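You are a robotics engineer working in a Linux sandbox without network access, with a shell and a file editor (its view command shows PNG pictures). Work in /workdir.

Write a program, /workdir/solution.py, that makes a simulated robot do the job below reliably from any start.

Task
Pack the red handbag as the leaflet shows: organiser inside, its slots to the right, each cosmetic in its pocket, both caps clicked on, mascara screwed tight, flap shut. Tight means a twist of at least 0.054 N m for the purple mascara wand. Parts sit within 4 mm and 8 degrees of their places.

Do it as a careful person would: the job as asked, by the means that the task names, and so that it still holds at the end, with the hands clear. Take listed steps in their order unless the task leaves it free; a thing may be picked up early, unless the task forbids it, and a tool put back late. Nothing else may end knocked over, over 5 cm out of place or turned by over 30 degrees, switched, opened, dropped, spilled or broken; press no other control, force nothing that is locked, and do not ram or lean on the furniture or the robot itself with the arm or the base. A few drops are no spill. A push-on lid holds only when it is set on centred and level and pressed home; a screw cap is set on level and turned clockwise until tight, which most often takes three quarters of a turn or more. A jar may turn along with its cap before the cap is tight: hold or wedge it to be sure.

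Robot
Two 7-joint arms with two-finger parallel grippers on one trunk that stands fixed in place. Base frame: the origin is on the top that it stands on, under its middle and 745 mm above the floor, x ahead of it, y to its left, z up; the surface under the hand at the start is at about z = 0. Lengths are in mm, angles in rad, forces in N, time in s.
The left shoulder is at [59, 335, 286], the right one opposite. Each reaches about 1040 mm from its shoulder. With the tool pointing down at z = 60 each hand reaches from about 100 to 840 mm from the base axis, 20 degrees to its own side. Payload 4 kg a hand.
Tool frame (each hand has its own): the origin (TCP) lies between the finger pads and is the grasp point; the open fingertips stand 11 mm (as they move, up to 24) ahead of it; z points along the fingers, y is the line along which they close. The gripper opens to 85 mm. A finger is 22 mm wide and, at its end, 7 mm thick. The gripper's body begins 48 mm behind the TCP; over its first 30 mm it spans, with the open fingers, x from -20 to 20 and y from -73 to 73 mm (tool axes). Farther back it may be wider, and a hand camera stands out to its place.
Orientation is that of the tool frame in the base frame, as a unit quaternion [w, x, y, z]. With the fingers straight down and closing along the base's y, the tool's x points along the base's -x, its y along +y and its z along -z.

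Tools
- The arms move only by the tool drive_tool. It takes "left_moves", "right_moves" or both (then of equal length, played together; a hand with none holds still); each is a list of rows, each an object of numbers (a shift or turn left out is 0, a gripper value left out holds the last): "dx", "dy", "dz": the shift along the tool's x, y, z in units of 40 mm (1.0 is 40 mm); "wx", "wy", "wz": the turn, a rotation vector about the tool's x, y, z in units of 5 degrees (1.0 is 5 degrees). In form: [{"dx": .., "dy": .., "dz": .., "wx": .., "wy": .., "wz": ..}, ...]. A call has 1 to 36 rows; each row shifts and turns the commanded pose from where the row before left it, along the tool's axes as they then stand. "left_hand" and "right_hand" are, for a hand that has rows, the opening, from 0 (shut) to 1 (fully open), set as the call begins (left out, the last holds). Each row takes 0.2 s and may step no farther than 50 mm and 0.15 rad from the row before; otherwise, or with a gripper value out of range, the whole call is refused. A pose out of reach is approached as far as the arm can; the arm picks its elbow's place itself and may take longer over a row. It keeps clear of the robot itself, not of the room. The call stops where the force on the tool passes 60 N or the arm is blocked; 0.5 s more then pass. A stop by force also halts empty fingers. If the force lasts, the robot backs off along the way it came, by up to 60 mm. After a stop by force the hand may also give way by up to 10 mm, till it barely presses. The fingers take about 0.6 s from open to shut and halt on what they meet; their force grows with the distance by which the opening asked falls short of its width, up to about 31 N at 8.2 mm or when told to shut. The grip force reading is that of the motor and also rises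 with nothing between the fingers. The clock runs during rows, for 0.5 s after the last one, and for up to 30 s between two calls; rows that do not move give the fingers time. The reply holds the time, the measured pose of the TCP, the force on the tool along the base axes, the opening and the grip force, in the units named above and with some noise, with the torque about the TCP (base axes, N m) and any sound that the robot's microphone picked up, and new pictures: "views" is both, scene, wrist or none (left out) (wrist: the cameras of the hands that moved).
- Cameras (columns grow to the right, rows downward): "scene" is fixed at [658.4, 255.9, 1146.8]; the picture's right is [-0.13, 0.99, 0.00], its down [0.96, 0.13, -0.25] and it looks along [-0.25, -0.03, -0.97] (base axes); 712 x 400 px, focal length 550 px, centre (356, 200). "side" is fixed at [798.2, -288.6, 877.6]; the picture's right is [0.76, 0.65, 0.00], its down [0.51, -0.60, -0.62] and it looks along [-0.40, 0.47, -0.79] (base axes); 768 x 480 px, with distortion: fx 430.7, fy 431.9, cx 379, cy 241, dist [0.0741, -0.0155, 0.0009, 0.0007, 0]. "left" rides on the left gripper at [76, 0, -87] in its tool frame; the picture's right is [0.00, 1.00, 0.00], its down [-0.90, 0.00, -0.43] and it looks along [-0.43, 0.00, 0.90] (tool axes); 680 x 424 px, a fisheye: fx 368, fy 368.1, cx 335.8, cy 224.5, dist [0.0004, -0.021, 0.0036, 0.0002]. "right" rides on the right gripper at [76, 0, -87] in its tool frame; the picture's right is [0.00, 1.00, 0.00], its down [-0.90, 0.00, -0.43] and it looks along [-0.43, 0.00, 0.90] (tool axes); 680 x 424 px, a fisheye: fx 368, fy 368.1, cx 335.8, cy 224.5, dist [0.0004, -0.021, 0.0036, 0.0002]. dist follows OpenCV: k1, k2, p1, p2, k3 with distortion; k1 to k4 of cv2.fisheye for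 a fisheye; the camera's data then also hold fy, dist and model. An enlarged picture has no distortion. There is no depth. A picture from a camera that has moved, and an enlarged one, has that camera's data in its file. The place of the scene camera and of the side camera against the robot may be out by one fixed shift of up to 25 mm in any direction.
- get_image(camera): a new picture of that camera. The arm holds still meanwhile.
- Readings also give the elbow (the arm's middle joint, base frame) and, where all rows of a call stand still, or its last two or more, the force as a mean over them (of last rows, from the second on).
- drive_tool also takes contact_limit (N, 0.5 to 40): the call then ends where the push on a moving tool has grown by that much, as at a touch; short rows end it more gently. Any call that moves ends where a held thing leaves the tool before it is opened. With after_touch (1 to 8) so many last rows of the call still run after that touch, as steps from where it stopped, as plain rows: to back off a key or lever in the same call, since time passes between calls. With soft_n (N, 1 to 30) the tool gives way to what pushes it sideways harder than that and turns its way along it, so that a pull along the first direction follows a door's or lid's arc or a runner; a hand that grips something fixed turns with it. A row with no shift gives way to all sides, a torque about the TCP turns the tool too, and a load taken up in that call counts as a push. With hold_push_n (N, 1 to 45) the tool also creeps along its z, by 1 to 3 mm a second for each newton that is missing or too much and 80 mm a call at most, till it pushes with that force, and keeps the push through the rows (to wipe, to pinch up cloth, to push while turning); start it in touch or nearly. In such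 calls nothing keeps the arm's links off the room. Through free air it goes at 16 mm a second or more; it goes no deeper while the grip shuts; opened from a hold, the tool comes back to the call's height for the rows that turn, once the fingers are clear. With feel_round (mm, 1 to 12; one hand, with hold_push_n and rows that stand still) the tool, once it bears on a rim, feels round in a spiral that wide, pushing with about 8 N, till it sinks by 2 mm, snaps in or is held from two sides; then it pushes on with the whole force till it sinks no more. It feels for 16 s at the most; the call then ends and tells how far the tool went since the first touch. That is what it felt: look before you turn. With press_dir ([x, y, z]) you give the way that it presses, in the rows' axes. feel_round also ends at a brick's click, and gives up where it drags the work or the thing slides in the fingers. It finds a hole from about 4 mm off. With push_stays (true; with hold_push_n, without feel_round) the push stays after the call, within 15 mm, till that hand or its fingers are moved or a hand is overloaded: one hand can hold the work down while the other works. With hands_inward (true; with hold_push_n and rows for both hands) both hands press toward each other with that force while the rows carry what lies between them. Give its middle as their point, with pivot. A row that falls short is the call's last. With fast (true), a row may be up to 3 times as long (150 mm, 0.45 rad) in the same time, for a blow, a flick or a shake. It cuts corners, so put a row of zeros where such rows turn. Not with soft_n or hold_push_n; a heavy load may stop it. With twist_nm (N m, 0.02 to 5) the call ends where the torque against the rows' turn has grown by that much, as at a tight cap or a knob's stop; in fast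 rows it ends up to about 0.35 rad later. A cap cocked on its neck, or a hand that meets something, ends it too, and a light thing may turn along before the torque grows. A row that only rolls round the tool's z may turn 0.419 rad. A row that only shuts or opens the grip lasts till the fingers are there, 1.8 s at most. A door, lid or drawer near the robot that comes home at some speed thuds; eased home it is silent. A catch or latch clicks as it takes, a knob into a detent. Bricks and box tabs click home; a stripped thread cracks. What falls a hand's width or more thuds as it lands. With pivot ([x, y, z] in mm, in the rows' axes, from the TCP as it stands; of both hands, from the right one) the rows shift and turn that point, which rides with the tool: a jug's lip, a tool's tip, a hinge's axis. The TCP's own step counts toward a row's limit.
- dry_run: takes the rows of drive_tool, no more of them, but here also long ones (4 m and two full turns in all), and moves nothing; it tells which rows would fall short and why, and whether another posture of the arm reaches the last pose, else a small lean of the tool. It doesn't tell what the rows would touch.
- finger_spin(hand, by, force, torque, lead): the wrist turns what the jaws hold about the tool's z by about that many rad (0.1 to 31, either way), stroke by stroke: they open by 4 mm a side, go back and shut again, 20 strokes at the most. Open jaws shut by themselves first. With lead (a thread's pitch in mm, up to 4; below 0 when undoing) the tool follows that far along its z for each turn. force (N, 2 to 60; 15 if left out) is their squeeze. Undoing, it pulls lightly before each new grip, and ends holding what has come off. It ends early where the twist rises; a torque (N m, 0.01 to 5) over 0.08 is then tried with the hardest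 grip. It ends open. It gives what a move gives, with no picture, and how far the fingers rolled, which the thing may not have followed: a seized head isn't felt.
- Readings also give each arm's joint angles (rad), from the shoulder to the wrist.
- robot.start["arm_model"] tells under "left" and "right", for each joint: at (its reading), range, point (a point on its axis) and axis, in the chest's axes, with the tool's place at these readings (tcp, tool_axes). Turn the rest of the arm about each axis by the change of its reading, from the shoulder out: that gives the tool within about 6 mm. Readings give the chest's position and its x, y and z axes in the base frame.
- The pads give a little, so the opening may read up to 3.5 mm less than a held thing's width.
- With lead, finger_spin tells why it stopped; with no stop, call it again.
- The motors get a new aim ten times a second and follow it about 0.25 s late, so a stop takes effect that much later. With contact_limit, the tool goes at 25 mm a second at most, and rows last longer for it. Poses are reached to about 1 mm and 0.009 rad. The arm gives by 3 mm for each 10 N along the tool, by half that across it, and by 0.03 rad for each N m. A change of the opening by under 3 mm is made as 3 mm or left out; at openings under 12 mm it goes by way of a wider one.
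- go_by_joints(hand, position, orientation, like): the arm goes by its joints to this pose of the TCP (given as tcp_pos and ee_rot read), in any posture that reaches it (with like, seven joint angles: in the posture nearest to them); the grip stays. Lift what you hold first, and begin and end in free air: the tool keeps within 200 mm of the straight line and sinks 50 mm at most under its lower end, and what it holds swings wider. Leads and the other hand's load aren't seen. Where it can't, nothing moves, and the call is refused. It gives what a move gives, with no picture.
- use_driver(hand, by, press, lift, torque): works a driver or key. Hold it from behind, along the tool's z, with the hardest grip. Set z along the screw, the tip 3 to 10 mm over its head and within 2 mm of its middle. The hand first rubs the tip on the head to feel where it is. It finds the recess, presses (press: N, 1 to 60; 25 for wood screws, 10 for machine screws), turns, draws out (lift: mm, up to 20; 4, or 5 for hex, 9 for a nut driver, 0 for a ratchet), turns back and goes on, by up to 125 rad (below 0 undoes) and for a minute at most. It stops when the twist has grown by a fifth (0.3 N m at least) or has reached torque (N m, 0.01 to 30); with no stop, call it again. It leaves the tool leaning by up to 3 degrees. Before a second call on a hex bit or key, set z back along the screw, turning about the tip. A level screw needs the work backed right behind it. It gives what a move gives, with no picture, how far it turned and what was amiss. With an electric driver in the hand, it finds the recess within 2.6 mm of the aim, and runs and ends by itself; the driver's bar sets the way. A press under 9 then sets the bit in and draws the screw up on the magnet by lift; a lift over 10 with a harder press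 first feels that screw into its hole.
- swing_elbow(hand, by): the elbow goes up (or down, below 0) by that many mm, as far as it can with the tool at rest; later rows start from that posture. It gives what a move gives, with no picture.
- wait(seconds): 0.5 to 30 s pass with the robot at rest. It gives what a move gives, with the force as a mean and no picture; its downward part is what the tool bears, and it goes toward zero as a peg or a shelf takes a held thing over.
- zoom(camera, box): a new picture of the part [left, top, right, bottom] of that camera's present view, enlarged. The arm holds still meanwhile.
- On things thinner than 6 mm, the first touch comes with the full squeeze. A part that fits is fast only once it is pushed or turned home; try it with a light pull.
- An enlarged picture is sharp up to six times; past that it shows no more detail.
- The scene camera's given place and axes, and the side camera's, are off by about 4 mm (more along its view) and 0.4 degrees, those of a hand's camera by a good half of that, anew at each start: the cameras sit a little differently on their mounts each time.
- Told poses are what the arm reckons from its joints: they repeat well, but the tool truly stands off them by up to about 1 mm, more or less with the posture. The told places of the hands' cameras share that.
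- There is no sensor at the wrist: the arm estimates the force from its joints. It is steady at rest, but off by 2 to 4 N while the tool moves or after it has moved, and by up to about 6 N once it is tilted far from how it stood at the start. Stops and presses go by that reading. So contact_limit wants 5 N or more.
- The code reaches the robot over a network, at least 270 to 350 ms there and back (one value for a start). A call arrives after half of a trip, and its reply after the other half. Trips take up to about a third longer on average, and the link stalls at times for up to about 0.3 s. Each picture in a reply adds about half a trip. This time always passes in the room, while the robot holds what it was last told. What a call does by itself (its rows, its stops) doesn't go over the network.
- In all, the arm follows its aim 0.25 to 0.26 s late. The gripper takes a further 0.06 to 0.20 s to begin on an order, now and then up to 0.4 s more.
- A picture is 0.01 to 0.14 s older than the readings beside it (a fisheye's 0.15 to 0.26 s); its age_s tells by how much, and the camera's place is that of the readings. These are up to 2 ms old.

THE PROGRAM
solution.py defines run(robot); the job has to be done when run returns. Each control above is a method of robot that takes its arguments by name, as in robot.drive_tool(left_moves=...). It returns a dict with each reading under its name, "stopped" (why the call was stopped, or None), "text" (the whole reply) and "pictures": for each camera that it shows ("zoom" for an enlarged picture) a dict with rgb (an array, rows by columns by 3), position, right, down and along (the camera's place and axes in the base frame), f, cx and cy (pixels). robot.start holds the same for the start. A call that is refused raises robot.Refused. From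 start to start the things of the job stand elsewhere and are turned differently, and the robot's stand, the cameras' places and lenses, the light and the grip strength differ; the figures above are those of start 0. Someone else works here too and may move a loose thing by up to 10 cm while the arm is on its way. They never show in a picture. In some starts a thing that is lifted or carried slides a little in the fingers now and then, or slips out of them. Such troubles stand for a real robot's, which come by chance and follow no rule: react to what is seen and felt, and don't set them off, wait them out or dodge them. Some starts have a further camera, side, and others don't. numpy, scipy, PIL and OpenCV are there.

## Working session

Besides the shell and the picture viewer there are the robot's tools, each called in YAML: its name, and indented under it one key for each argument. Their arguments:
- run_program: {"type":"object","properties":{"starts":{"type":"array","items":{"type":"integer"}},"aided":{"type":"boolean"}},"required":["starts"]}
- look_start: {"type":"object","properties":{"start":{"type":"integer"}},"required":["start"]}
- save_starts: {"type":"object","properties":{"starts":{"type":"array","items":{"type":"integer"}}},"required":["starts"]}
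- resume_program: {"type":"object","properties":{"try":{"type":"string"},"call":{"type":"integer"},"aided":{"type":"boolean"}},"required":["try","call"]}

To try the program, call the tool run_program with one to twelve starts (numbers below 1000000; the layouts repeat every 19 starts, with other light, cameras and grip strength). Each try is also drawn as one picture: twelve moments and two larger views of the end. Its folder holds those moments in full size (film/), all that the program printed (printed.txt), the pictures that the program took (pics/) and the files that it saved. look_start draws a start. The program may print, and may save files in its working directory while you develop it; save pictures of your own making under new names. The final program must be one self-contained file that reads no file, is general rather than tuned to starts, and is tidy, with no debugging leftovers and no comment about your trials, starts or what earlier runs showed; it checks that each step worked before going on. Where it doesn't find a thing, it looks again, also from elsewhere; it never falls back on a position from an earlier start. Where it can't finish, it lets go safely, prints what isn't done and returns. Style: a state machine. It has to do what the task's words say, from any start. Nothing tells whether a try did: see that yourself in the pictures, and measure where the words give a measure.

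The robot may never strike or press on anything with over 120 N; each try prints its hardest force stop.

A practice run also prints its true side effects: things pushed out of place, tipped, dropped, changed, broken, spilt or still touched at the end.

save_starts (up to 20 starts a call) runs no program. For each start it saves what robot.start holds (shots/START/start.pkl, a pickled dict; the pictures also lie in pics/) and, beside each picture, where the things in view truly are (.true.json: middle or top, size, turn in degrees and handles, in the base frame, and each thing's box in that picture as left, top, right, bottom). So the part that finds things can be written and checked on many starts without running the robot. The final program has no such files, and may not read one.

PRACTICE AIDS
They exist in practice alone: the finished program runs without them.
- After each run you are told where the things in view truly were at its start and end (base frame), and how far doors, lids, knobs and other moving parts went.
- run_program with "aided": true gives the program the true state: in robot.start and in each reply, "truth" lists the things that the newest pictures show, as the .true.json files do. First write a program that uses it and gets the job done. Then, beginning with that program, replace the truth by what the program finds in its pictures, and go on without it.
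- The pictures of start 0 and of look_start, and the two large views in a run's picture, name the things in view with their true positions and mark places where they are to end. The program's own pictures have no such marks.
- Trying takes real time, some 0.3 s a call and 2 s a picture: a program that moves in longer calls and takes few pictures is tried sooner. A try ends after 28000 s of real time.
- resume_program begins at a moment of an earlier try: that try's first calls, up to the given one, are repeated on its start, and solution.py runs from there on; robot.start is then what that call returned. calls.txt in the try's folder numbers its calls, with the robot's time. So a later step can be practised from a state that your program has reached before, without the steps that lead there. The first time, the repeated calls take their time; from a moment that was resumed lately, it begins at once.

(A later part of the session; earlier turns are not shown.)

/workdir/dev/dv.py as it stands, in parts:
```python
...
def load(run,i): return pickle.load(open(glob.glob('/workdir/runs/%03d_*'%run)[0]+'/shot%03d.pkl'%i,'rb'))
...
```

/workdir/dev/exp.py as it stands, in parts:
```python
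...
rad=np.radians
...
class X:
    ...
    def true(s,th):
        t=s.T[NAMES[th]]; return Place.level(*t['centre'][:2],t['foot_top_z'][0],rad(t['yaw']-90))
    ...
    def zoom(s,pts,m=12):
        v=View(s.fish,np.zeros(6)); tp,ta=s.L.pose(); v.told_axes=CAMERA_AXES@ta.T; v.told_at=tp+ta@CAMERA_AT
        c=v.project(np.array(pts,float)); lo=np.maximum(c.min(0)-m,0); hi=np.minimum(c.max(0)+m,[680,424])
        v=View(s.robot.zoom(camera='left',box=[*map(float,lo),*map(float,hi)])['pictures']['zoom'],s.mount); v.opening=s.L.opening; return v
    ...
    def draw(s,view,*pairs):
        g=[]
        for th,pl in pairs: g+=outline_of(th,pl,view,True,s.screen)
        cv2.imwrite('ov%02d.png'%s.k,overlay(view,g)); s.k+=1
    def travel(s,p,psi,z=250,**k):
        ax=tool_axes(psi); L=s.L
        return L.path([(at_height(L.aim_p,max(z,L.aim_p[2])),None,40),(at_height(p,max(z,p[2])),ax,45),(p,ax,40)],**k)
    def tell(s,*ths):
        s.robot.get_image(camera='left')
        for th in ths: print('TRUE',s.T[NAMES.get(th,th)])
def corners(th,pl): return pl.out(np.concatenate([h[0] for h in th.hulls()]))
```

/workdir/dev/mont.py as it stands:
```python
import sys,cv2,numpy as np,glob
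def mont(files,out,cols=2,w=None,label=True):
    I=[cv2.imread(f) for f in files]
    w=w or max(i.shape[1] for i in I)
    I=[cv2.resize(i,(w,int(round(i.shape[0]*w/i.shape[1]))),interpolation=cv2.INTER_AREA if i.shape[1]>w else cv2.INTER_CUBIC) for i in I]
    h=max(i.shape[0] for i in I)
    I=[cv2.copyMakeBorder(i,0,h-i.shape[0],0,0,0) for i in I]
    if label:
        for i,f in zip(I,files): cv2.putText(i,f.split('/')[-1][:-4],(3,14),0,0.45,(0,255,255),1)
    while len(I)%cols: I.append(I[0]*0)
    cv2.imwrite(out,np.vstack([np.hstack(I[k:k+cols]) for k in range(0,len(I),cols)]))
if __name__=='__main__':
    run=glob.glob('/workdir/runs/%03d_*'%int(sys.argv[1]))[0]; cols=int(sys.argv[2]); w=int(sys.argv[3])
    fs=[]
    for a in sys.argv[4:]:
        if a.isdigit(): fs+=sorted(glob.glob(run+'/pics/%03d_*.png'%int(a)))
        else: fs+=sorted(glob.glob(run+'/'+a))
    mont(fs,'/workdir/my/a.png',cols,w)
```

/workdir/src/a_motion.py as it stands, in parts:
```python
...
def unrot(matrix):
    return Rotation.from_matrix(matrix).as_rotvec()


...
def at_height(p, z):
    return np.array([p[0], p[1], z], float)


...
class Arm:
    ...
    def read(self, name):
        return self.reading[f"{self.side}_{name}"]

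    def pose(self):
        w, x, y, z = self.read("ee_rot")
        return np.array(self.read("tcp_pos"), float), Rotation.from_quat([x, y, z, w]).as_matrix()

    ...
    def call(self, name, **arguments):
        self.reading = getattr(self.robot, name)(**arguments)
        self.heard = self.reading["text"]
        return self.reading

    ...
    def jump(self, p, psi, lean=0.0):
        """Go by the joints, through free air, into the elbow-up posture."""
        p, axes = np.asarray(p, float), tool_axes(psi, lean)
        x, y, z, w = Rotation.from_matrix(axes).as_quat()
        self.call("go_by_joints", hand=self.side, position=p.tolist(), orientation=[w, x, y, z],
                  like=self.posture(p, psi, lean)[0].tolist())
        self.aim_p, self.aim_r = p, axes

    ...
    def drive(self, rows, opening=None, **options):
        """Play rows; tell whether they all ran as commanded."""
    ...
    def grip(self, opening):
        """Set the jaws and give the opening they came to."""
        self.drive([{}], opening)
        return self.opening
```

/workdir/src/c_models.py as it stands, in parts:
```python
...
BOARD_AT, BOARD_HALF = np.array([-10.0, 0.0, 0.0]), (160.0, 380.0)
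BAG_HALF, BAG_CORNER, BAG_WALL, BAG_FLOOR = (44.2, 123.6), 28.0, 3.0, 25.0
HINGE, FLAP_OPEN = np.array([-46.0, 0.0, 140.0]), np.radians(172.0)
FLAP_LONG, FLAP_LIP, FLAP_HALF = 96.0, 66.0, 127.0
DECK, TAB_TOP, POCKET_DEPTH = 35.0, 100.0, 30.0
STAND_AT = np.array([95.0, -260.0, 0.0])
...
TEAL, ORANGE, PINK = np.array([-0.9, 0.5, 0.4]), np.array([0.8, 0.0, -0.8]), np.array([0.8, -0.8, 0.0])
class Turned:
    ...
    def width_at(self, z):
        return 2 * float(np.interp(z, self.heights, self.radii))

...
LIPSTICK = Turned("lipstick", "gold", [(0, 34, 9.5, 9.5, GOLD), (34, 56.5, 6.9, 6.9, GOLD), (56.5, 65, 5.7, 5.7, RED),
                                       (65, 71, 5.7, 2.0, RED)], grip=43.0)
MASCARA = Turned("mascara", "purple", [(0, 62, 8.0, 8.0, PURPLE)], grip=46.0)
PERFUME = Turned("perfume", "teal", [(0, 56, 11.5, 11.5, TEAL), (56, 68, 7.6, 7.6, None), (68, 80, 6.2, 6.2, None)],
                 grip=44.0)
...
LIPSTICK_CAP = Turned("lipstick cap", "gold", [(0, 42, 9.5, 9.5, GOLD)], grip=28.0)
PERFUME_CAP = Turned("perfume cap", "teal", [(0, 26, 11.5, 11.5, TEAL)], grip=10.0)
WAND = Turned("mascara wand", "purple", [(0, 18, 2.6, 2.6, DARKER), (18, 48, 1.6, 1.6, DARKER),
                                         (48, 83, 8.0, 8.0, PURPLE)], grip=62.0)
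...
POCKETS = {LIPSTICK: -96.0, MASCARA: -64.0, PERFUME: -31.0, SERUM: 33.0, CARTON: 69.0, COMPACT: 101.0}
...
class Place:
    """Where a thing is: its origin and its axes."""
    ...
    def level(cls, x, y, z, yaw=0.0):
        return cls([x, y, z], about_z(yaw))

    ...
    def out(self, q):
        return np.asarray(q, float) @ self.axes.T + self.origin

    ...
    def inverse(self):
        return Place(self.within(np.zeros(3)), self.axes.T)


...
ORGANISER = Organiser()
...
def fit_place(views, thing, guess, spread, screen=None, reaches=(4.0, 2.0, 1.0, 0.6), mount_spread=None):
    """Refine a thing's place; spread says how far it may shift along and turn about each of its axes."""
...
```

View /workdir/runs/010_start17/film.png

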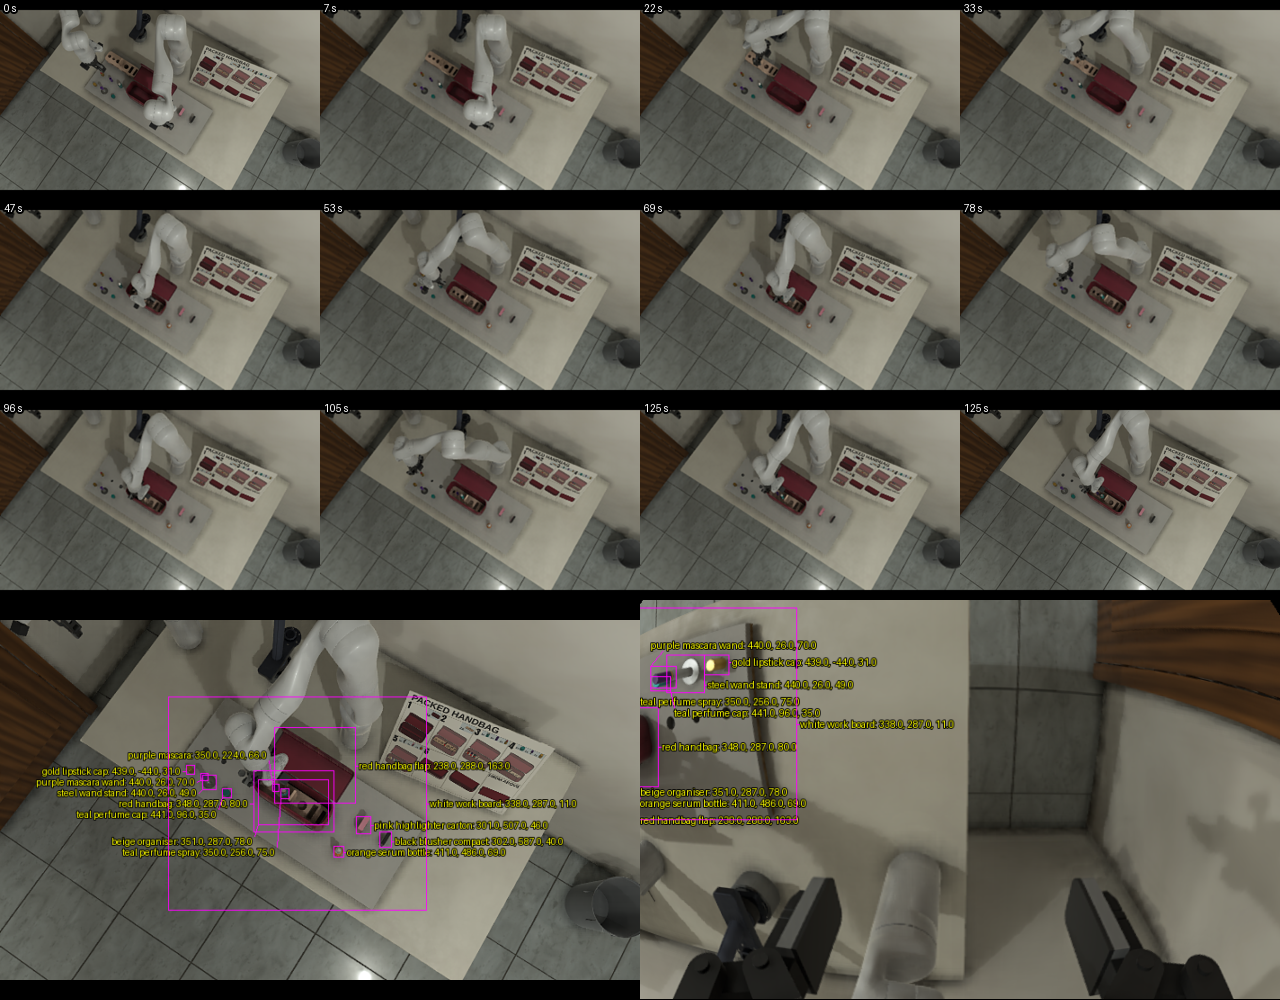

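```bash
cd /workdir; sed -i 's/(44.2, 123.6), 28.0, 3.0, 25.0/(44.2, 123.6), 28.0, 3.0, 28.0/; s/35.0, 100.0, 30.0/35.0, 100.0, 28.0/' src/c_models.py
cat > solution.py <<'EOF'
exec(open('/workdir/dev/exp.py').read())
def run(robot):
    x=X(robot,[-0.539,-0.548,-2.41,0.00162,0.00022,-0.00017]); L=x.L
    x.robot.get_image(camera='scene'); x.robot.get_image(camera='side')
    o=Place.level(349.8,287.3,28.1,-0.0157)
    bag=x.bag()
    for cap,th,seat,side in ((PERFUME_CAP,PERFUME,56,90),(LIPSTICK_CAP,LIPSTICK,34,90)):
        t=x.true(cap); psi=bag.yaw+rad(90) if cap is PERFUME_CAP else bag.yaw+rad(90)
        w=cap.width_at(cap.grip)
        x.travel(at_height(t.origin,140),psi,230,opening=w+14,settle=2)
        v=x.zoom(corners(cap,t)); t,sh=fit_place([v],cap,t,[3,3,0,0,0,0],x.screen); print(cap.name,t.origin,sh); x.draw(v,(cap,t))
        L.go(t.out([0,0,cap.grip+23.7]),step=20,settle=2); L.grip(0)
        rel=Place(L.aim_p,L.aim_r).inverse()@t
        b=Place(o.out([0,POCKETS[th],7]),o.axes); psi=o.yaw+rad(side); up=cap.grip+23.7
        x.travel(b.origin+[0,0,th.length+up+15],psi,250,settle=3)
        h=Place(*L.pose())@rel
        v=x.zoom(np.r_[corners(cap,h),corners(th,b)])
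        h2,sh=fit_place([v],cap,h,[1,1,1,.02,.02,0],x.screen); print('held',h2.origin-h.origin,np.degrees(unrot(h2.axes@h.axes.T)),sh)
        b2,sh=fit_place([v],th,b,[2,2,0.2,0.01,0.01,0],x.screen,(2,1,.6)); print('body',b2.origin,np.degrees(unrot(b2.axes@b.axes.T)),sh); x.draw(v,(th,b2),(cap,h2))
        d=b2.out([0,0,th.length])-h2.origin; print('shift',d)
        L.go(L.aim_p+[d[0],d[1],d[2]+3],step=15,settle=2)
        L.go(at_height(L.aim_p,b.origin[2]+seat+up-3),step=3,contact_limit=6); print('bottom at',L.pose()[0][2]-up-b.origin[2])
        x.zoom(np.r_[corners(cap,h),corners(th,b)])
        for k in range(5):
            L.go(L.aim_p-[0,0,1.5],step=3,settle=3); print('bottom at',L.pose()[0][2]-up-b.origin[2])
            if 'click' in L.heard.lower() or abs(L.read('contact_force')[2])>25: break
        x.tell(cap,th)
        L.grip(w+8); L.go(at_height(L.aim_p,200),step=25); x.tell(cap,th,ORGANISER)
        x.zoom(np.r_[corners(cap,h),corners(th,b)])
EOF
```

```text
(no output)
```

resume_program:
  try: "010_start17"
  call: 52
  aided: true

```text
start 17: the program ran to its end; ended at 187 s after 40 calls; force stops 0; side effects: none; picture: runs/011_start17/film.png
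truly, at the start (base frame, mm): red handbag middle [348.0, 287.0, 80.0], turned 89.0 degrees; beige organiser middle [240.0, 30.0, 72.0], turned 89.0 degrees; gold lipstick middle [359.0, -43.0, 46.0], turned 89.0 degrees; purple mascara middle [360.0, 27.0, 41.0], turned 89.0 degrees; teal perfume spray middle [361.0, 97.0, 50.0], turned 89.0 degrees; orange serum bottle middle [411.0, 486.0, 69.0], turned 89.0 degrees; pink highlighter carton middle [301.0, 507.0, 46.0], turned 89.0 degrees; black blusher compact middle [302.0, 587.0, 40.0], turned 89.0 degrees; gold lipstick cap middle [439.0, -44.0, 31.0], turned 89.0 degrees; purple mascara wand middle [440.0, 26.0, 70.0], turned 89.0 degrees; teal perfume cap middle [441.0, 96.0, 35.0], turned 89.0 degrees; steel wand stand middle [440.0, 26.0, 49.0], turned 89.0 degrees; red handbag flap middle [238.0, 288.0, 163.0], turned to 172.0 degrees (shut 0.0, open 172.0); white work board middle [338.0, 287.0, 11.0], turned 89.0 degrees
truly, at the end (base frame, mm): red handbag middle [348.0, 287.0, 80.0], turned 89.0 degrees; beige organiser middle [351.0, 287.0, 78.0], turned 89.0 degrees; gold lipstick middle [351.0, 190.0, 71.0], turned -91.0 degrees; purple mascara middle [351.0, 224.0, 66.0], turned -91.0 degrees; teal perfume spray middle [352.0, 255.0, 75.0], turned 179.0 degrees; orange serum bottle middle [411.0, 486.0, 69.0], turned 89.0 degrees; pink highlighter carton middle [301.0, 507.0, 46.0], turned 89.0 degrees; black blusher compact middle [302.0, 587.0, 40.0], turned 89.0 degrees; gold lipstick cap middle [351.0, 190.0, 90.0], turned 89.0 degrees; purple mascara wand middle [440.0, 26.0, 70.0], turned 89.0 degrees; teal perfume cap middle [352.0, 255.0, 108.0], turned 89.0 degrees; red handbag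 flap middle [238.0, 288.0, 163.0], turned to 172.0 degrees (shut 0.0, open 172.0); white work board middle [338.0, 287.0, 11.0], turned 89.0 degrees; steel wand stand middle [440.0, 26.0, 49.0], turned 89.0 degrees
truly, parts that move: red handbag flap turns from 0 (shut) to 172 (open) degrees: 172 at the start, 172 to 172 on the way, 172 at the end
1.1] F [0.1, 0.1, 0.0] M [0.15, -0.05, 0.02] op 18.9 21.3   t 167.5
 #27 shot 9 left
held [-0.07 -1.03  0.43] [ 0.04 -0.1  -0.  ] 0.8823529411764706
body [349.16 191.25  35.1 ] [0.   0.04 0.  ] 0.4270833333333333
shift [  0.91   1.8  -14.79]
 #28 drive l 3  [349.0, 192.4, 159.1] F [-1.1, 0.3, 0.6] M [0.07, -0.17, 0.11] op 18.9 21.9   t 169.5
 #29 drive l 15 {'contact_limit': 6} [349.7, 192.8, 119.3] F [-0.2, 0.4, 2.0] M [0.34, -0.09, 0.27] op 18.9 21.6 stopped in row 15 (left hand): the force on the tool changed by as much as was asked; the commanded pose now lies on the row's line, as far along as the tool got stopped in row 15 (left hand): the force on the tool changed by as much as was asked; the commanded pose now lies on the row's line, as far along as the tool got t 173.7
bottom at 32.49999999999999
 #30 shot 10 left
 #31 drive l 4  [349.9, 192.7, 119.0] F [-0.4, 0.1, 5.8] M [0.4, -0.05, 0.27] op 18.9 21.5   t 175.8
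bottom at 32.199999999999996
 #32 drive l 4  [349.5, 192.6, 118.9] F [0.2, 0.2, 8.3] M [0.38, -0.04, 0.23] op 18.9 21.6   t 177.5
bottom at 32.1
 #33 drive l 4  [350.0, 192.7, 117.8] F [-1.6, -0.5, 9.1] M [0.49, -0.06, 0.19] op 18.9 21.2  heard: snap t 179.1
bottom at 30.999999999999993
 #34 drive l 4  [349.8, 192.5, 117.8] F [-0.8, 0.2, 12.9] M [0.47, -0.07, 0.21] op 18.9 21.5   t 180.7
bottom at 30.999999999999993
 #35 drive l 4  [350.2, 192.6, 117.7] F [-2.0, -0.6, 15.4] M [0.47, -0.04, 0.22] op 18.9 21.7   t 182.3
bottom at 30.9
 #36 shot 11 left
TRUE {'name': 'gold lipstick cap', 'centre': [351.0, 191.0, 90.0], 'size': [19.0, 19.0, 42.0], 'yaw': 89.0, 'tilt': 1, 'foot_top_z': [69.0, 111.0]}
TRUE {'name': 'gold lipstick', 'centre': [351.0, 191.0, 70.0], 'size': [19.0, 19.0, 71.0], 'yaw': -91.0, 'tilt': 0, 'foot_top_z': [35.0, 106.0]}
 #37 drive l 1 {'left_hand': 0.3176470588235294} [349.9, 192.5, 117.9] F [0.2, -0.5, -0.4] M [0.41, 0.02, 0.14] op 27.5 0.2   t 184.5
 #38 drive l 4  [349.0, 192.7, 196.5] F [-1.2, 1.2, -1.7] M [0.13, -0.26, -0.02] op 27.5 0.0   t 186.1
 #39 shot 12 left
TRUE {'name': 'gold lipstick cap', 'centre': [351.0, 190.0, 90.0], 'size': [19.0, 19.0, 42.0], 'yaw': 89.0, 'tilt': 0, 'foot_top_z': [69.0, 111.0]}
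TRUE {'name': 'gold lipstick', 'centre': [351.0, 190.0, 71.0], 'size': [19.0, 19.0, 71.0], 'yaw': -91.0, 'tilt': 0, 'foot_top_z': [35.0, 106.0]}
TRUE {'name': 'beige organiser', 'centre': [351.0, 287.0, 78.0], 'size': [232.0, 66.0, 100.0], 'yaw': 89.0, 'tilt': 0, 'foot_top_z': [28.0, 128.0]}
 #40 shot 13 left
```

```bash
cd /workdir; cut -c1-230 runs/011_start17/printed.txt | head -42; python3 dev/mont.py 11 3 520 'ov*.png'; ls runs/011_start17/pics
```

```text
 #1 shot 0 scene
 #2 shot 1 side
 #3 drive l 11 {'left_hand': 0.43529411764705883} [441.5, 96.0, 139.1] F [0.1, 1.1, -0.2] M [0.13, 0.04, 0.11] op 37.2 0.1   t 128.8
 #4 shot 2 left
perfume cap [440.38  96.64  22.  ] 0.9615384615384616
 #5 drive l 7  [440.3, 96.8, 55.2] F [-0.9, -0.4, 0.5] M [0.16, -0.22, 0.11] op 37.2 0.1   t 131.6
 #6 drive l 1 {'left_hand': 0.0} [440.3, 96.8, 55.2] F [-0.8, -0.5, 1.0] M [0.19, -0.2, 0.1] op 22.9 22.2   t 133.0
 #7 drive l 18  [348.3, 255.9, 164.3] F [-0.5, 0.4, 0.6] M [0.28, -0.14, 0.12] op 22.9 22.4   t 137.4
 #8 shot 3 left
held [-0.17 -0.   -0.12] [-0.08 -0.07  0.  ] 0.8076923076923077
body [349.06 256.03  35.1 ] [0.01 0.15 0.  ] 0.3669724770642202
shift [  1.11   0.27 -15.53]
 #9 drive l 3  [350.1, 256.7, 151.9] F [0.1, 0.1, 0.8] M [0.15, 0.0, 0.12] op 22.9 22.0   t 139.4
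 #10 drive l 10 {'contact_limit': 6} [350.5, 256.0, 129.7] F [-0.2, 0.9, 2.1] M [-0.01, 0.08, 0.1] op 22.9 22.4 stopped in row 10 (left hand): the force on the tool changed by as much as was asked; the commanded pose now lies on t
bottom at 60.899999999999984
 #11 shot 4 left
 #12 drive l 4  [350.1, 256.1, 129.5] F [-0.2, 0.5, 5.0] M [0.01, -0.01, 0.12] op 22.9 22.1   t 144.3
bottom at 60.699999999999996
 #13 drive l 4  [350.8, 255.9, 129.3] F [-0.6, 1.1, 6.9] M [-0.05, 0.05, 0.14] op 22.9 22.1   t 145.9
bottom at 60.50000000000001
 #14 drive l 4  [350.5, 256.3, 128.0] F [-0.8, 1.5, 7.0] M [-0.02, 0.01, 0.12] op 22.9 21.7  heard: snap t 147.5
bottom at 59.199999999999996
 #15 drive l 4  [350.9, 256.3, 127.9] F [-1.8, 1.3, 12.1] M [-0.01, 0.0, 0.12] op 22.9 22.1   t 149.1
bottom at 59.1
 #16 drive l 4  [351.0, 256.2, 127.9] F [-2.2, 1.3, 14.4] M [-0.01, 0.0, 0.12] op 22.9 22.0   t 150.8
bottom at 59.1
 #17 shot 5 left
TRUE {'name': 'teal perfume cap', 'centre': [352.0, 255.0, 108.0], 'size': [23.0, 23.0, 26.0], 'yaw': 89.0, 'tilt': 0, 'foot_top_z': [95.0, 121.0]}
TRUE {'name': 'teal perfume spray', 'centre': [351.0, 255.0, 75.0], 'size': [23.0, 23.0, 80.0], 'yaw': 179.0, 'tilt': 0, 'foot_top_z': [35.0, 115.0]}
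 #18 drive l 1 {'left_hand': 0.36470588235294116} [351.1, 256.0, 128.4] F [-1.2, 0.8, -1.2] M [-0.04, -0.13, 0.18] op 31.5 0.1   t 152.9
 #19 drive l 3  [349.7, 256.6, 196.9] F [-0.9, 0.2, -0.1] M [0.16, -0.01, 0.13] op 31.5 0.1   t 154.5
 #20 shot 6 left
TRUE {'name': 'teal perfume cap', 'centre': [351.0, 255.0, 108.0], 'size': [23.0, 23.0, 26.0], 'yaw': 89.0, 'tilt': 0, 'foot_top_z': [95.0, 121.0]}
TRUE {'name': 'teal perfume spray', 'centre': [351.0, 255.0, 75.0], 'size': [23.0, 23.0, 80.0], 'yaw': 179.0, 'tilt': 0, 'foot_top_z': [35.0, 115.0]}
TRUE {'name': 'beige organiser', 'centre': [351.0, 287.0, 78.0], 'size': [232.0, 66.0, 100.0], 'yaw': 89.0, 'tilt': 0, 'foot_top_z': [28.0, 128.0]}
 #21 shot 7 left
 #22 drive l 15 {'left_hand': 0.38823529411764707} [439.3, -43.5, 135.2] F [0.4, -0.1, 0.3] M [0.24, 0.17, -0.03] op 31.5 0.1   t 159.2
 #23 shot 8 left
lipstick cap [438.96 -43.24  10.  ] 0.734375
 #24 drive l 6  [438.9, -42.6, 58.2] F [0.4, -0.2, 1.6] M [0.12, 0.04, 0.2] op 31.5 0.1   t 161.8
 #25 drive l 1 {'left_hand': 0.0} [439.0, -42.7, 58.5] F [0.4, -0.3, 1.7] M [0.13, 0.04, 0.2] op 18.9 21.9   t 163.0
 #26 drive l 18  [348.2, 190.6, 171.1] F [0.1, 0.1, 0.0] M [0.15, -0.05, 0.02] op 18.9 21.3   t 167.5
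069_scene.json
069_scene.png
070_side.json
070_side.png
072_zoom.json
072_zoom.png
077_zoom.json
077_zoom.png
081_zoom.json
081_zoom.png
088_left.json
088_left.png
091_left.json
091_left.png
092_zoom.json
092_zoom.png
095_zoom.json
095_zoom.png
099_zoom.json
099_zoom.png
103_zoom.json
103_zoom.png
110_left.json
110_left.png
113_left.json
113_left.png
114_zoom.json
114_zoom.png
```

View /workdir/my/a.png

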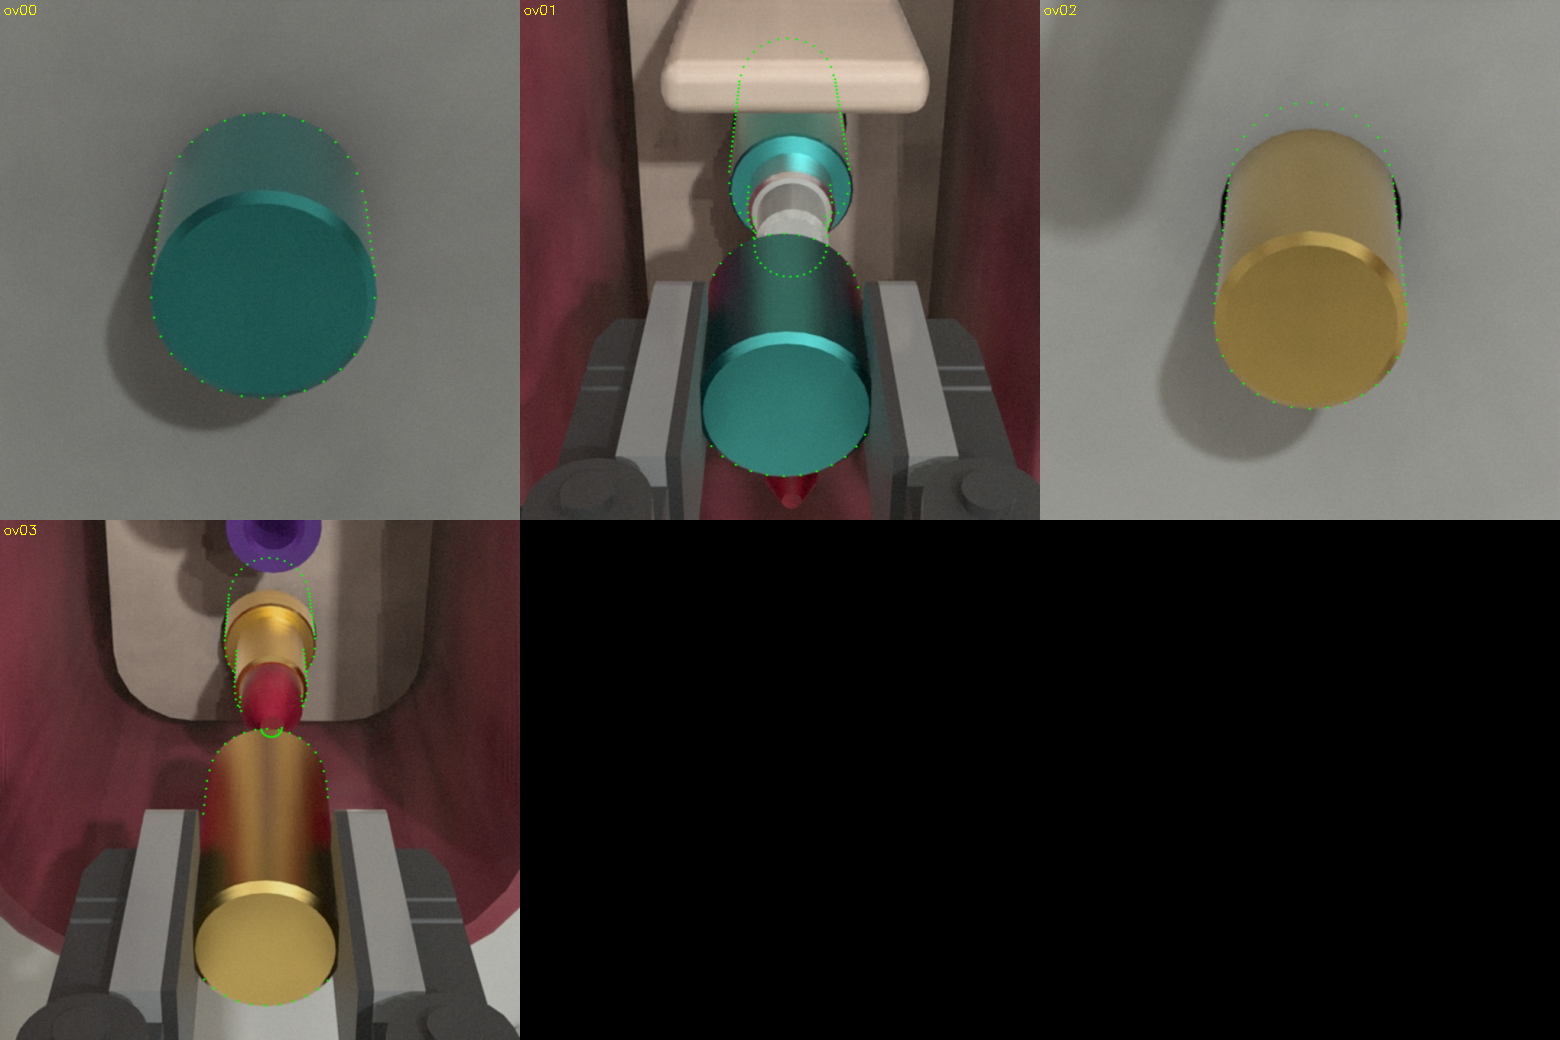

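```bash
cd /workdir; tail -4 runs/011_start17/calls.txt
python3 - <<'EOF'
s=open('src/c_models.py').read()
s=s.replace("[(0, 56, 11.5, 11.5, TEAL), (56, 68, 7.6, 7.6, None), (68, 80, 6.2, 6.2, None)]","[(0, 60, 11.5, 11.5, TEAL), (60, 72, 7.6, 7.6, None), (72, 80, 6.2, 6.2, None)]")
open('src/c_models.py','w').write(s)
EOF
cat > solution.py <<'EOF'
exec(open('/workdir/dev/exp.py').read())
def run(robot):
    x=X(robot,[-0.539,-0.548,-2.41,0.00162,0.00022,-0.00017]); L=x.L
    x.robot.get_image(camera='scene'); x.robot.get_image(camera='side')
    o=Place.level(349.8,287.3,28.1,-0.0157)
    bag=x.bag()
    L.jump([400,100,260],rad(90))
    cap,th=WAND,MASCARA; cap.grip=69
    t=x.true(cap); psi=bag.yaw+rad(90)
    w=16
    x.travel(at_height(t.origin,170),psi,230,opening=w+14,settle=2)
    v=x.zoom(corners(cap,t)); t,sh=fit_place([v],cap,t,[3,3,1,0,0,0],x.screen); print(cap.name,t.origin,sh); x.draw(v,(cap,t))
    L.go(t.out([0,0,cap.grip+23.7]),step=20,settle=2); L.grip(0)
    rel=Place(L.aim_p,L.aim_r).inverse()@t
    b=Place(o.out([0,POCKETS[th],7]),o.axes); psi=o.yaw-rad(90); up=cap.grip+23.7
    L.go(L.aim_p+[0,0,60],step=15)
    x.travel(b.origin+[0,0,th.length+up+25],psi,270,settle=3)
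    h=Place(*L.pose())@rel
    v=x.zoom(np.r_[corners(cap,h),corners(th,b)])
    h2,sh=fit_place([v],cap,h,[1,1,1,.02,.02,0],x.screen); print('held',h2.origin-h.origin,np.degrees(unrot(h2.axes@h.axes.T)),sh)
    b2,sh=fit_place([v],th,b,[2,2,0.2,0.01,0.01,0],x.screen,(2,1,.6)); print('body',b2.origin,np.degrees(unrot(b2.axes@b.axes.T)),sh); x.draw(v,(th,b2),(cap,h2))
    d=b2.out([0,0,th.length])-h2.origin; print('shift',d)
    L.go(L.aim_p+[d[0],d[1],d[2]+3],step=15,settle=2)
    x.zoom(np.r_[corners(cap,h),corners(th,b)])
    L.go(at_height(L.aim_p,b.origin[2]+up+5),step=3,contact_limit=6); print('bottom at',L.pose()[0][2]-up-b.origin[2])
    x.zoom(np.r_[corners(cap,h),corners(th,b)])
    x.tell(cap,th)
    for k in range(3):
        r=L.call('finger_spin',hand='left',by=3.0,force=20,torque=0.07,lead=2.0); print(r['text'])
        x.tell(cap,th,ORGANISER)
        x.zoom(np.r_[corners(cap,h),corners(th,b)])
EOF
```

```text
89 184.5 s drive_tool
90 186.1 s drive_tool
91 186.4 s get_image
92 186.9 s zoom
```

resume_program:
  try: "011_start17"
  call: 90
  aided: true

```text
start 17: the program ran to its end; ended at 268 s after 24 calls; force stops 0; side effects: none; picture: runs/012_start17/film.png
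truly, at the start (base frame, mm): red handbag middle [348.0, 287.0, 80.0], turned 89.0 degrees; beige organiser middle [240.0, 30.0, 72.0], turned 89.0 degrees; gold lipstick middle [359.0, -43.0, 46.0], turned 89.0 degrees; purple mascara middle [360.0, 27.0, 41.0], turned 89.0 degrees; teal perfume spray middle [361.0, 97.0, 50.0], turned 89.0 degrees; orange serum bottle middle [411.0, 486.0, 69.0], turned 89.0 degrees; pink highlighter carton middle [301.0, 507.0, 46.0], turned 89.0 degrees; black blusher compact middle [302.0, 587.0, 40.0], turned 89.0 degrees; gold lipstick cap middle [439.0, -44.0, 31.0], turned 89.0 degrees; purple mascara wand middle [440.0, 26.0, 70.0], turned 89.0 degrees; teal perfume cap middle [441.0, 96.0, 35.0], turned 89.0 degrees; steel wand stand middle [440.0, 26.0, 49.0], turned 89.0 degrees; red handbag flap middle [238.0, 288.0, 163.0], turned to 172.0 degrees (shut 0.0, open 172.0); white work board middle [338.0, 287.0, 11.0], turned 89.0 degrees
truly, at the end (base frame, mm): red handbag middle [348.0, 287.0, 80.0], turned 89.0 degrees; beige organiser middle [352.0, 289.0, 78.0], turned 89.0 degrees; gold lipstick middle [351.0, 192.0, 71.0], turned -91.0 degrees; purple mascara middle [351.0, 226.0, 66.0], turned 141.0 degrees; teal perfume spray middle [352.0, 257.0, 75.0], turned 179.0 degrees; orange serum bottle middle [411.0, 486.0, 69.0], turned 89.0 degrees; pink highlighter carton middle [301.0, 507.0, 46.0], turned 89.0 degrees; black blusher compact middle [302.0, 587.0, 40.0], turned 89.0 degrees; gold lipstick cap middle [351.0, 192.0, 90.0], turned 89.0 degrees; purple mascara wand middle [351.0, 226.0, 95.0], turned 114.0 degrees; teal perfume cap middle [352.0, 257.0, 108.0], turned 89.0 degrees; red handbag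 flap middle [238.0, 288.0, 163.0], turned to 172.0 degrees (shut 0.0, open 172.0); white work board middle [338.0, 287.0, 11.0], turned 89.0 degrees; steel wand stand middle [440.0, 26.0, 49.0], turned 89.0 degrees
truly, parts that move: red handbag flap turns from 0 (shut) to 172 (open) degrees: 172 at the start, 172 to 172 on the way, 172 at the end
0.677, -1.388, 2.159, 0.82, 1.014, 2.145]
left_elbow: [270.0, 481.9, 618.0]
right_tcp_pos: [330.2, -399.7, 400.0]
right_ee_rot: [0.0, 1.0, -0.001, 0.0]
right_contact_force: [0.1, 0.3, -1.0]
right_mean force: [0.15, 0.32, -0.98]
right_moment: [0.11, 0.02, 0.01]
right_opening: 85.3
right_gripper_force: 0.0
right_joint angles: [-0.227, -0.086, 0.028, 1.642, 0.003, 1.585, 0.253]
right_elbow: [24.0, -327.1, 705.1]
chest position: [0.0, -0.1, 285.8]
chest axes: [[1.0, 0.0, 0.0], [0.0, 1.0, 0.0], [0.0, 0.0, 1.0]]
fingers rolled: 3.002
strokes: 3
 #20 shot 9 left
TRUE {'name': 'purple mascara wand', 'centre': [351.0, 225.0, 95.0], 'size': [16.0, 16.0, 83.0], 'yaw': -74.0, 'tilt': 0, 'foot_top_z': [54.0, 137.0]}
TRUE {'name': 'purple mascara', 'centre': [351.0, 225.0, 66.0], 'size': [16.0, 16.0, 62.0], 'yaw': -50.0, 'tilt': 0, 'foot_top_z': [35.0, 97.0]}
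TRUE {'name': 'beige organiser', 'centre': [352.0, 288.0, 78.0], 'size': [232.0, 66.0, 100.0], 'yaw': 89.0, 'tilt': 0, 'foot_top_z': [28.0, 128.0]}
 #21 shot 10 left
 #22 finge l 0 {'by': 3.0, 'force': 20, 'torque': 0.07, 'lead': 2.0} [349.7, 225.2, 146.0] F [0.3, 0.6, -1.0] M [-0.02, 0.04, 0.14] op 24.8 0.1  fingers rolled: 3.002 | strokes: 2 t 266.9
t: 266.9
left_tcp_pos: [349.7, 225.2, 146.0]
left_ee_rot: [0.004, 0.553, 0.833, 0.001]
left_contact_force: [0.3, 0.6, -1.0]
left_mean force: [0.34, 0.53, -0.9]
left_moment: [-0.02, 0.04, 0.14]
left_opening: 24.8
left_gripper_force: 0.1
left_joint angles: [-0.604, 0.846, -1.557, 2.162, 0.949, 1.18, 2.883]
left_elbow: [308.9, 516.0, 569.9]
right_tcp_pos: [330.2, -399.7, 400.0]
right_ee_rot: [0.0, 1.0, -0.001, 0.0]
right_contact_force: [0.1, 0.4, -1.1]
right_mean force: [0.11, 0.37, -1.06]
right_moment: [0.11, 0.0, 0.01]
right_opening: 85.3
right_gripper_force: 0.1
right_joint angles: [-0.227, -0.086, 0.028, 1.642, 0.003, 1.585, 0.253]
right_elbow: [24.0, -327.1, 705.1]
chest position: [0.0, -0.1, 285.8]
chest axes: [[1.0, 0.0, 0.0], [0.0, 1.0, 0.0], [0.0, 0.0, 1.0]]
fingers rolled: 3.002
strokes: 2
 #23 shot 11 left
TRUE {'name': 'purple mascara wand', 'centre': [351.0, 226.0, 95.0], 'size': [16.0, 16.0, 83.0], 'yaw': 114.0, 'tilt': 0, 'foot_top_z': [54.0, 137.0]}
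TRUE {'name': 'purple mascara', 'centre': [351.0, 226.0, 66.0], 'size': [16.0, 16.0, 62.0], 'yaw': 141.0, 'tilt': 0, 'foot_top_z': [35.0, 97.0]}
TRUE {'name': 'beige organiser', 'centre': [352.0, 289.0, 78.0], 'size': [232.0, 66.0, 100.0], 'yaw': 89.0, 'tilt': 0, 'foot_top_z': [28.0, 128.0]}
 #24 shot 12 left
```

```bash
cd /workdir; grep -E '^( #|TRUE|held|body|shift|bottom|masc)' runs/012_start17/printed.txt | cut -c1-250;  python3 dev/mont.py 12 4 400 'ov*.png' 'pics/*zoom.png'
```

```text
 #1 shot 0 scene
 #2 shot 1 side
 #3 go_by l 0  [400.2, 99.7, 259.5] F [-0.8, 0.7, 0.0] M [0.05, -0.02, 0.18] op 27.5 0.1   t 189.2
 #4 drive l 7 {'left_hand': 0.35294117647058826} [439.6, 26.5, 170.4] F [0.3, -1.2, -1.3] M [0.33, -0.01, 0.33] op 30.9 0.0   t 191.4
 #5 shot 2 left
mascara wand [439.63  25.31  28.16] 0.5257731958762887
 #6 drive l 5  [439.4, 25.1, 120.6] F [0.3, 0.1, 0.3] M [0.34, -0.04, 0.27] op 30.9 0.0   t 193.8
 #7 drive l 1 {'left_hand': 0.0} [439.5, 25.1, 120.7] F [0.2, 0.0, 0.4] M [0.35, -0.05, 0.27] op 16.0 21.5   t 195.2
 #8 drive l 4  [439.9, 24.9, 181.4] F [0.5, -0.1, -0.9] M [0.23, 0.31, 0.12] op 16.0 21.5   t 196.8
 #9 drive l 33  [348.8, 222.6, 214.5] F [1.3, 0.4, 0.1] M [0.11, -0.02, 0.33] op 16.0 21.6   t 204.3
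 #10 shot 3 left
held [-0.33 -0.63 -0.11] [ 0.38 -0.14 -0.  ] 0.7808219178082192
body [348.98 223.06  35.1 ] [0.02 0.02 0.  ] 0.0625
shift [  0.47   0.6  -24.67]
 #11 drive l 4  [349.2, 223.8, 192.8] F [0.7, 1.3, 1.5] M [-0.14, 0.1, 0.29] op 16.0 22.1   t 206.5
 #12 shot 4 left
 #13 drive l 21 {'contact_limit': 6} [349.7, 223.8, 146.6] F [-0.9, -0.4, 0.9] M [0.1, 0.06, -0.02] op 16.0 21.7 stopped in row 19 (left hand): the force on the tool changed by as much as was asked; the commanded pose now lies on the row's line, as f
bottom at 18.79999999999999
 #14 shot 5 left
 #15 shot 6 left
TRUE {'name': 'purple mascara wand', 'centre': [350.0, 222.0, 95.0], 'size': [16.0, 16.0, 83.0], 'yaw': -91.0, 'tilt': 0, 'foot_top_z': [54.0, 137.0]}
TRUE {'name': 'purple mascara', 'centre': [350.0, 222.0, 66.0], 'size': [16.0, 16.0, 62.0], 'yaw': -91.0, 'tilt': 0, 'foot_top_z': [35.0, 97.0]}
 #16 finge l 0 {'by': 3.0, 'force': 20, 'torque': 0.07, 'lead': 2.0} [349.6, 224.6, 146.2] F [0.7, 1.4, 0.1] M [-0.01, 0.05, 0.03] op 24.8 0.0  fingers rolled: 3.002 | strokes: 3 t 230.5
 #17 shot 7 left
TRUE {'name': 'purple mascara wand', 'centre': [351.0, 227.0, 95.0], 'size': [16.0, 16.0, 83.0], 'yaw': 99.0, 'tilt': 0, 'foot_top_z': [54.0, 137.0]}
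TRUE {'name': 'purple mascara', 'centre': [351.0, 227.0, 66.0], 'size': [16.0, 16.0, 62.0], 'yaw': 115.0, 'tilt': 0, 'foot_top_z': [35.0, 97.0]}
TRUE {'name': 'beige organiser', 'centre': [351.0, 290.0, 78.0], 'size': [232.0, 66.0, 100.0], 'yaw': 89.0, 'tilt': 0, 'foot_top_z': [28.0, 128.0]}
 #18 shot 8 left
 #19 finge l 0 {'by': 3.0, 'force': 20, 'torque': 0.07, 'lead': 2.0} [350.2, 225.0, 146.2] F [0.4, 0.4, 0.9] M [0.21, 0.12, 0.26] op 24.8 0.2  fingers rolled: 3.002 | strokes: 3 t 249.1
 #20 shot 9 left
TRUE {'name': 'purple mascara wand', 'centre': [351.0, 225.0, 95.0], 'size': [16.0, 16.0, 83.0], 'yaw': -74.0, 'tilt': 0, 'foot_top_z': [54.0, 137.0]}
TRUE {'name': 'purple mascara', 'centre': [351.0, 225.0, 66.0], 'size': [16.0, 16.0, 62.0], 'yaw': -50.0, 'tilt': 0, 'foot_top_z': [35.0, 97.0]}
TRUE {'name': 'beige organiser', 'centre': [352.0, 288.0, 78.0], 'size': [232.0, 66.0, 100.0], 'yaw': 89.0, 'tilt': 0, 'foot_top_z': [28.0, 128.0]}
 #21 shot 10 left
 #22 finge l 0 {'by': 3.0, 'force': 20, 'torque': 0.07, 'lead': 2.0} [349.7, 225.2, 146.0] F [0.3, 0.6, -1.0] M [-0.02, 0.04, 0.14] op 24.8 0.1  fingers rolled: 3.002 | strokes: 2 t 266.9
 #23 shot 11 left
TRUE {'name': 'purple mascara wand', 'centre': [351.0, 226.0, 95.0], 'size': [16.0, 16.0, 83.0], 'yaw': 114.0, 'tilt': 0, 'foot_top_z': [54.0, 137.0]}
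TRUE {'name': 'purple mascara', 'centre': [351.0, 226.0, 66.0], 'size': [16.0, 16.0, 62.0], 'yaw': 141.0, 'tilt': 0, 'foot_top_z': [35.0, 97.0]}
TRUE {'name': 'beige organiser', 'centre': [352.0, 289.0, 78.0], 'size': [232.0, 66.0, 100.0], 'yaw': 89.0, 'tilt': 0, 'foot_top_z': [28.0, 128.0]}
 #24 shot 12 left
```

View /workdir/my/a.png

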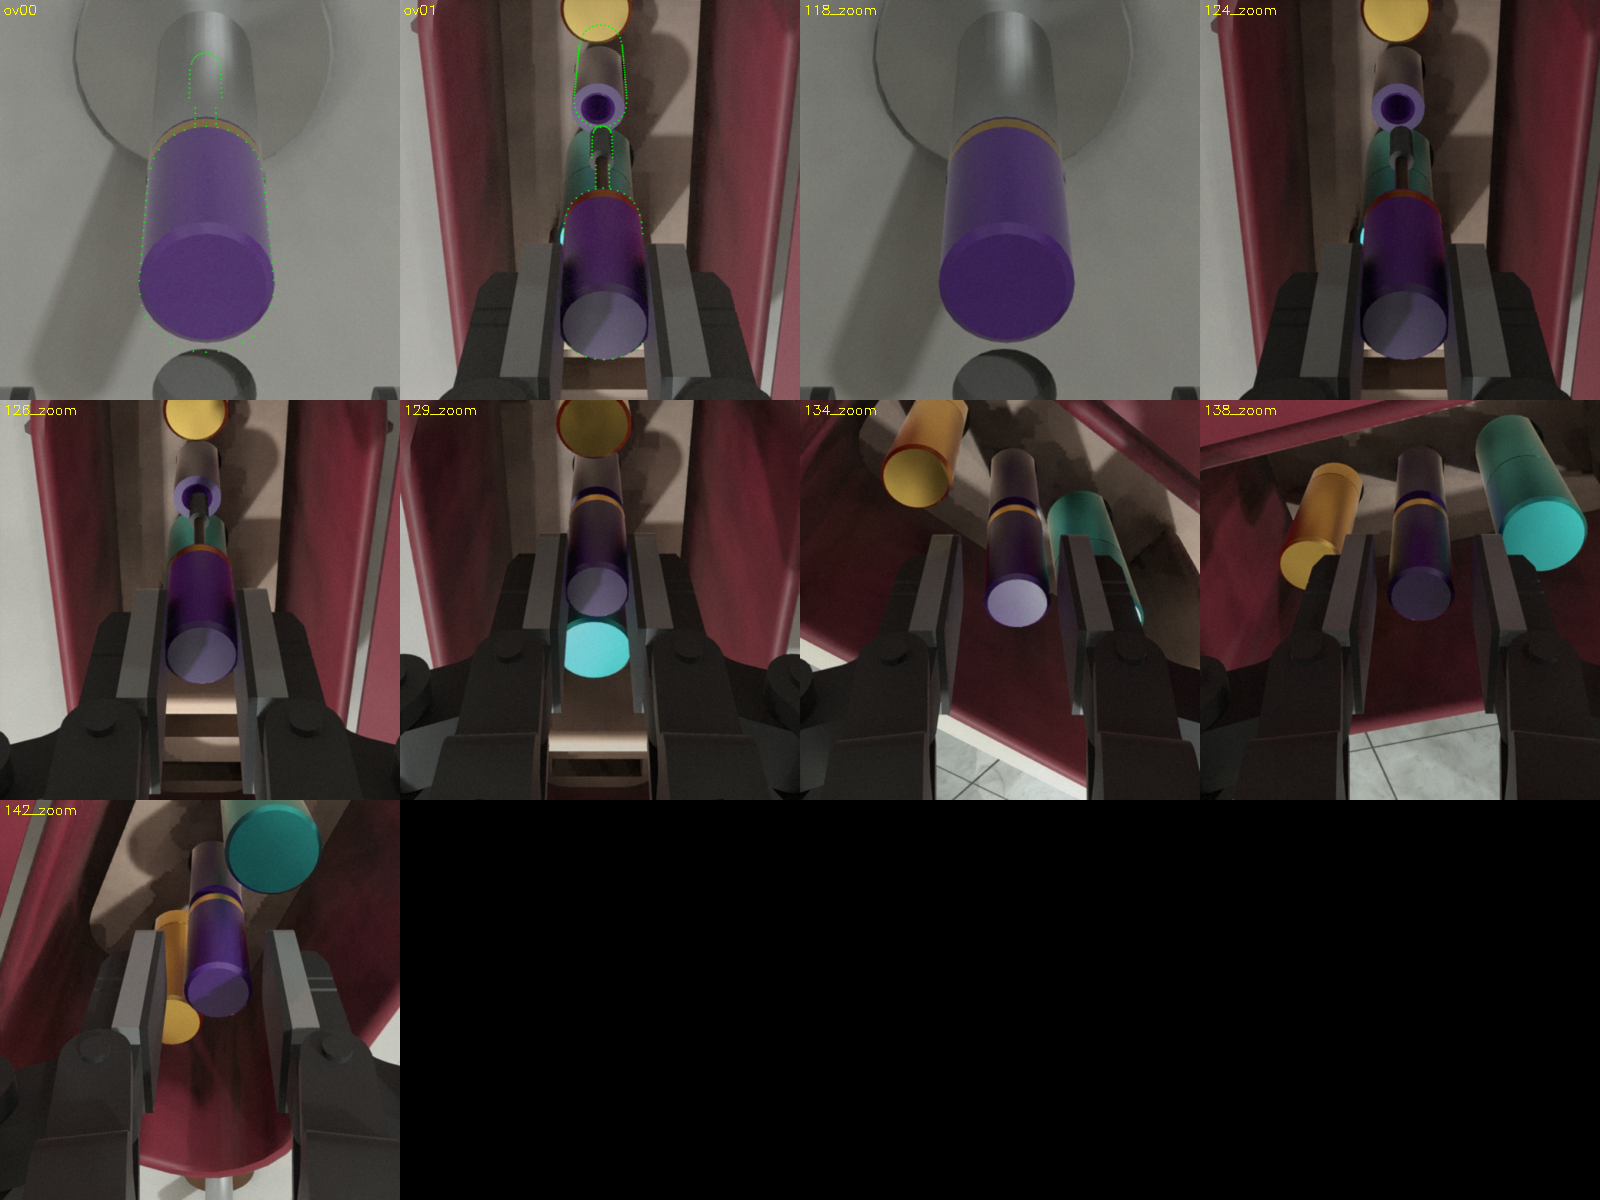

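```bash
cd /workdir; sed -n 100,106p runs/012_start17/calls.txt; python3 -c "
import pickle; d=pickle.load(open('shots/0/start.pkl','rb')); print(d['arm_model']['left']['range'])"
cat > solution.py <<'EOF'
exec(open('/workdir/dev/exp.py').read())
def run(robot):
    x=X(robot,[-0.539,-0.548,-2.41,0.00162,0.00022,-0.00017]); L=x.L
    def st():
        x.robot.v=False; x.robot.get_image(camera='left'); x.robot.v=True
        w,m,o=x.T['purple mascara wand'],x.T['purple mascara'],x.T['beige organiser']
        print('   wand',w['centre'],w['yaw'],w['tilt'],w['foot_top_z'],'tube',m['yaw'],m['centre'],'rel',(m['yaw']-w['yaw'])%360,'org',o['centre'],o['yaw'],'j7',L.read('joint angles')[6])
    st()
    def roll(deg,n,**k): return L.drive([{'wz':deg/5/n}]*n,**k)
    for stroke in range(3):
        L.grip(24); j=L.read('joint angles')[6]
        back=-120 if stroke==0 else -240
        roll(back,12); L.drive([{}]*2); L.grip(0); st()
        L.drive([{}]*5,hold_push_n=15)
        for k in range(6):
            roll(40,5,hold_push_n=15); st()
EOF
```

```text
100 204.6 s zoom
101 206.5 s drive_tool
102 206.8 s zoom
103 211.5 s drive_tool
104 211.8 s zoom
105 212.3 s get_image
106 230.5 s finger_spin
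[[-3.05433, 3.05433], [-2.19911, 2.19911], [-3.05433, 3.05433], [0.03491, 2.53073], [-3.05433, 3.05433], [-2.04204, 2.04204], [-3.05433, 3.05433]]
```

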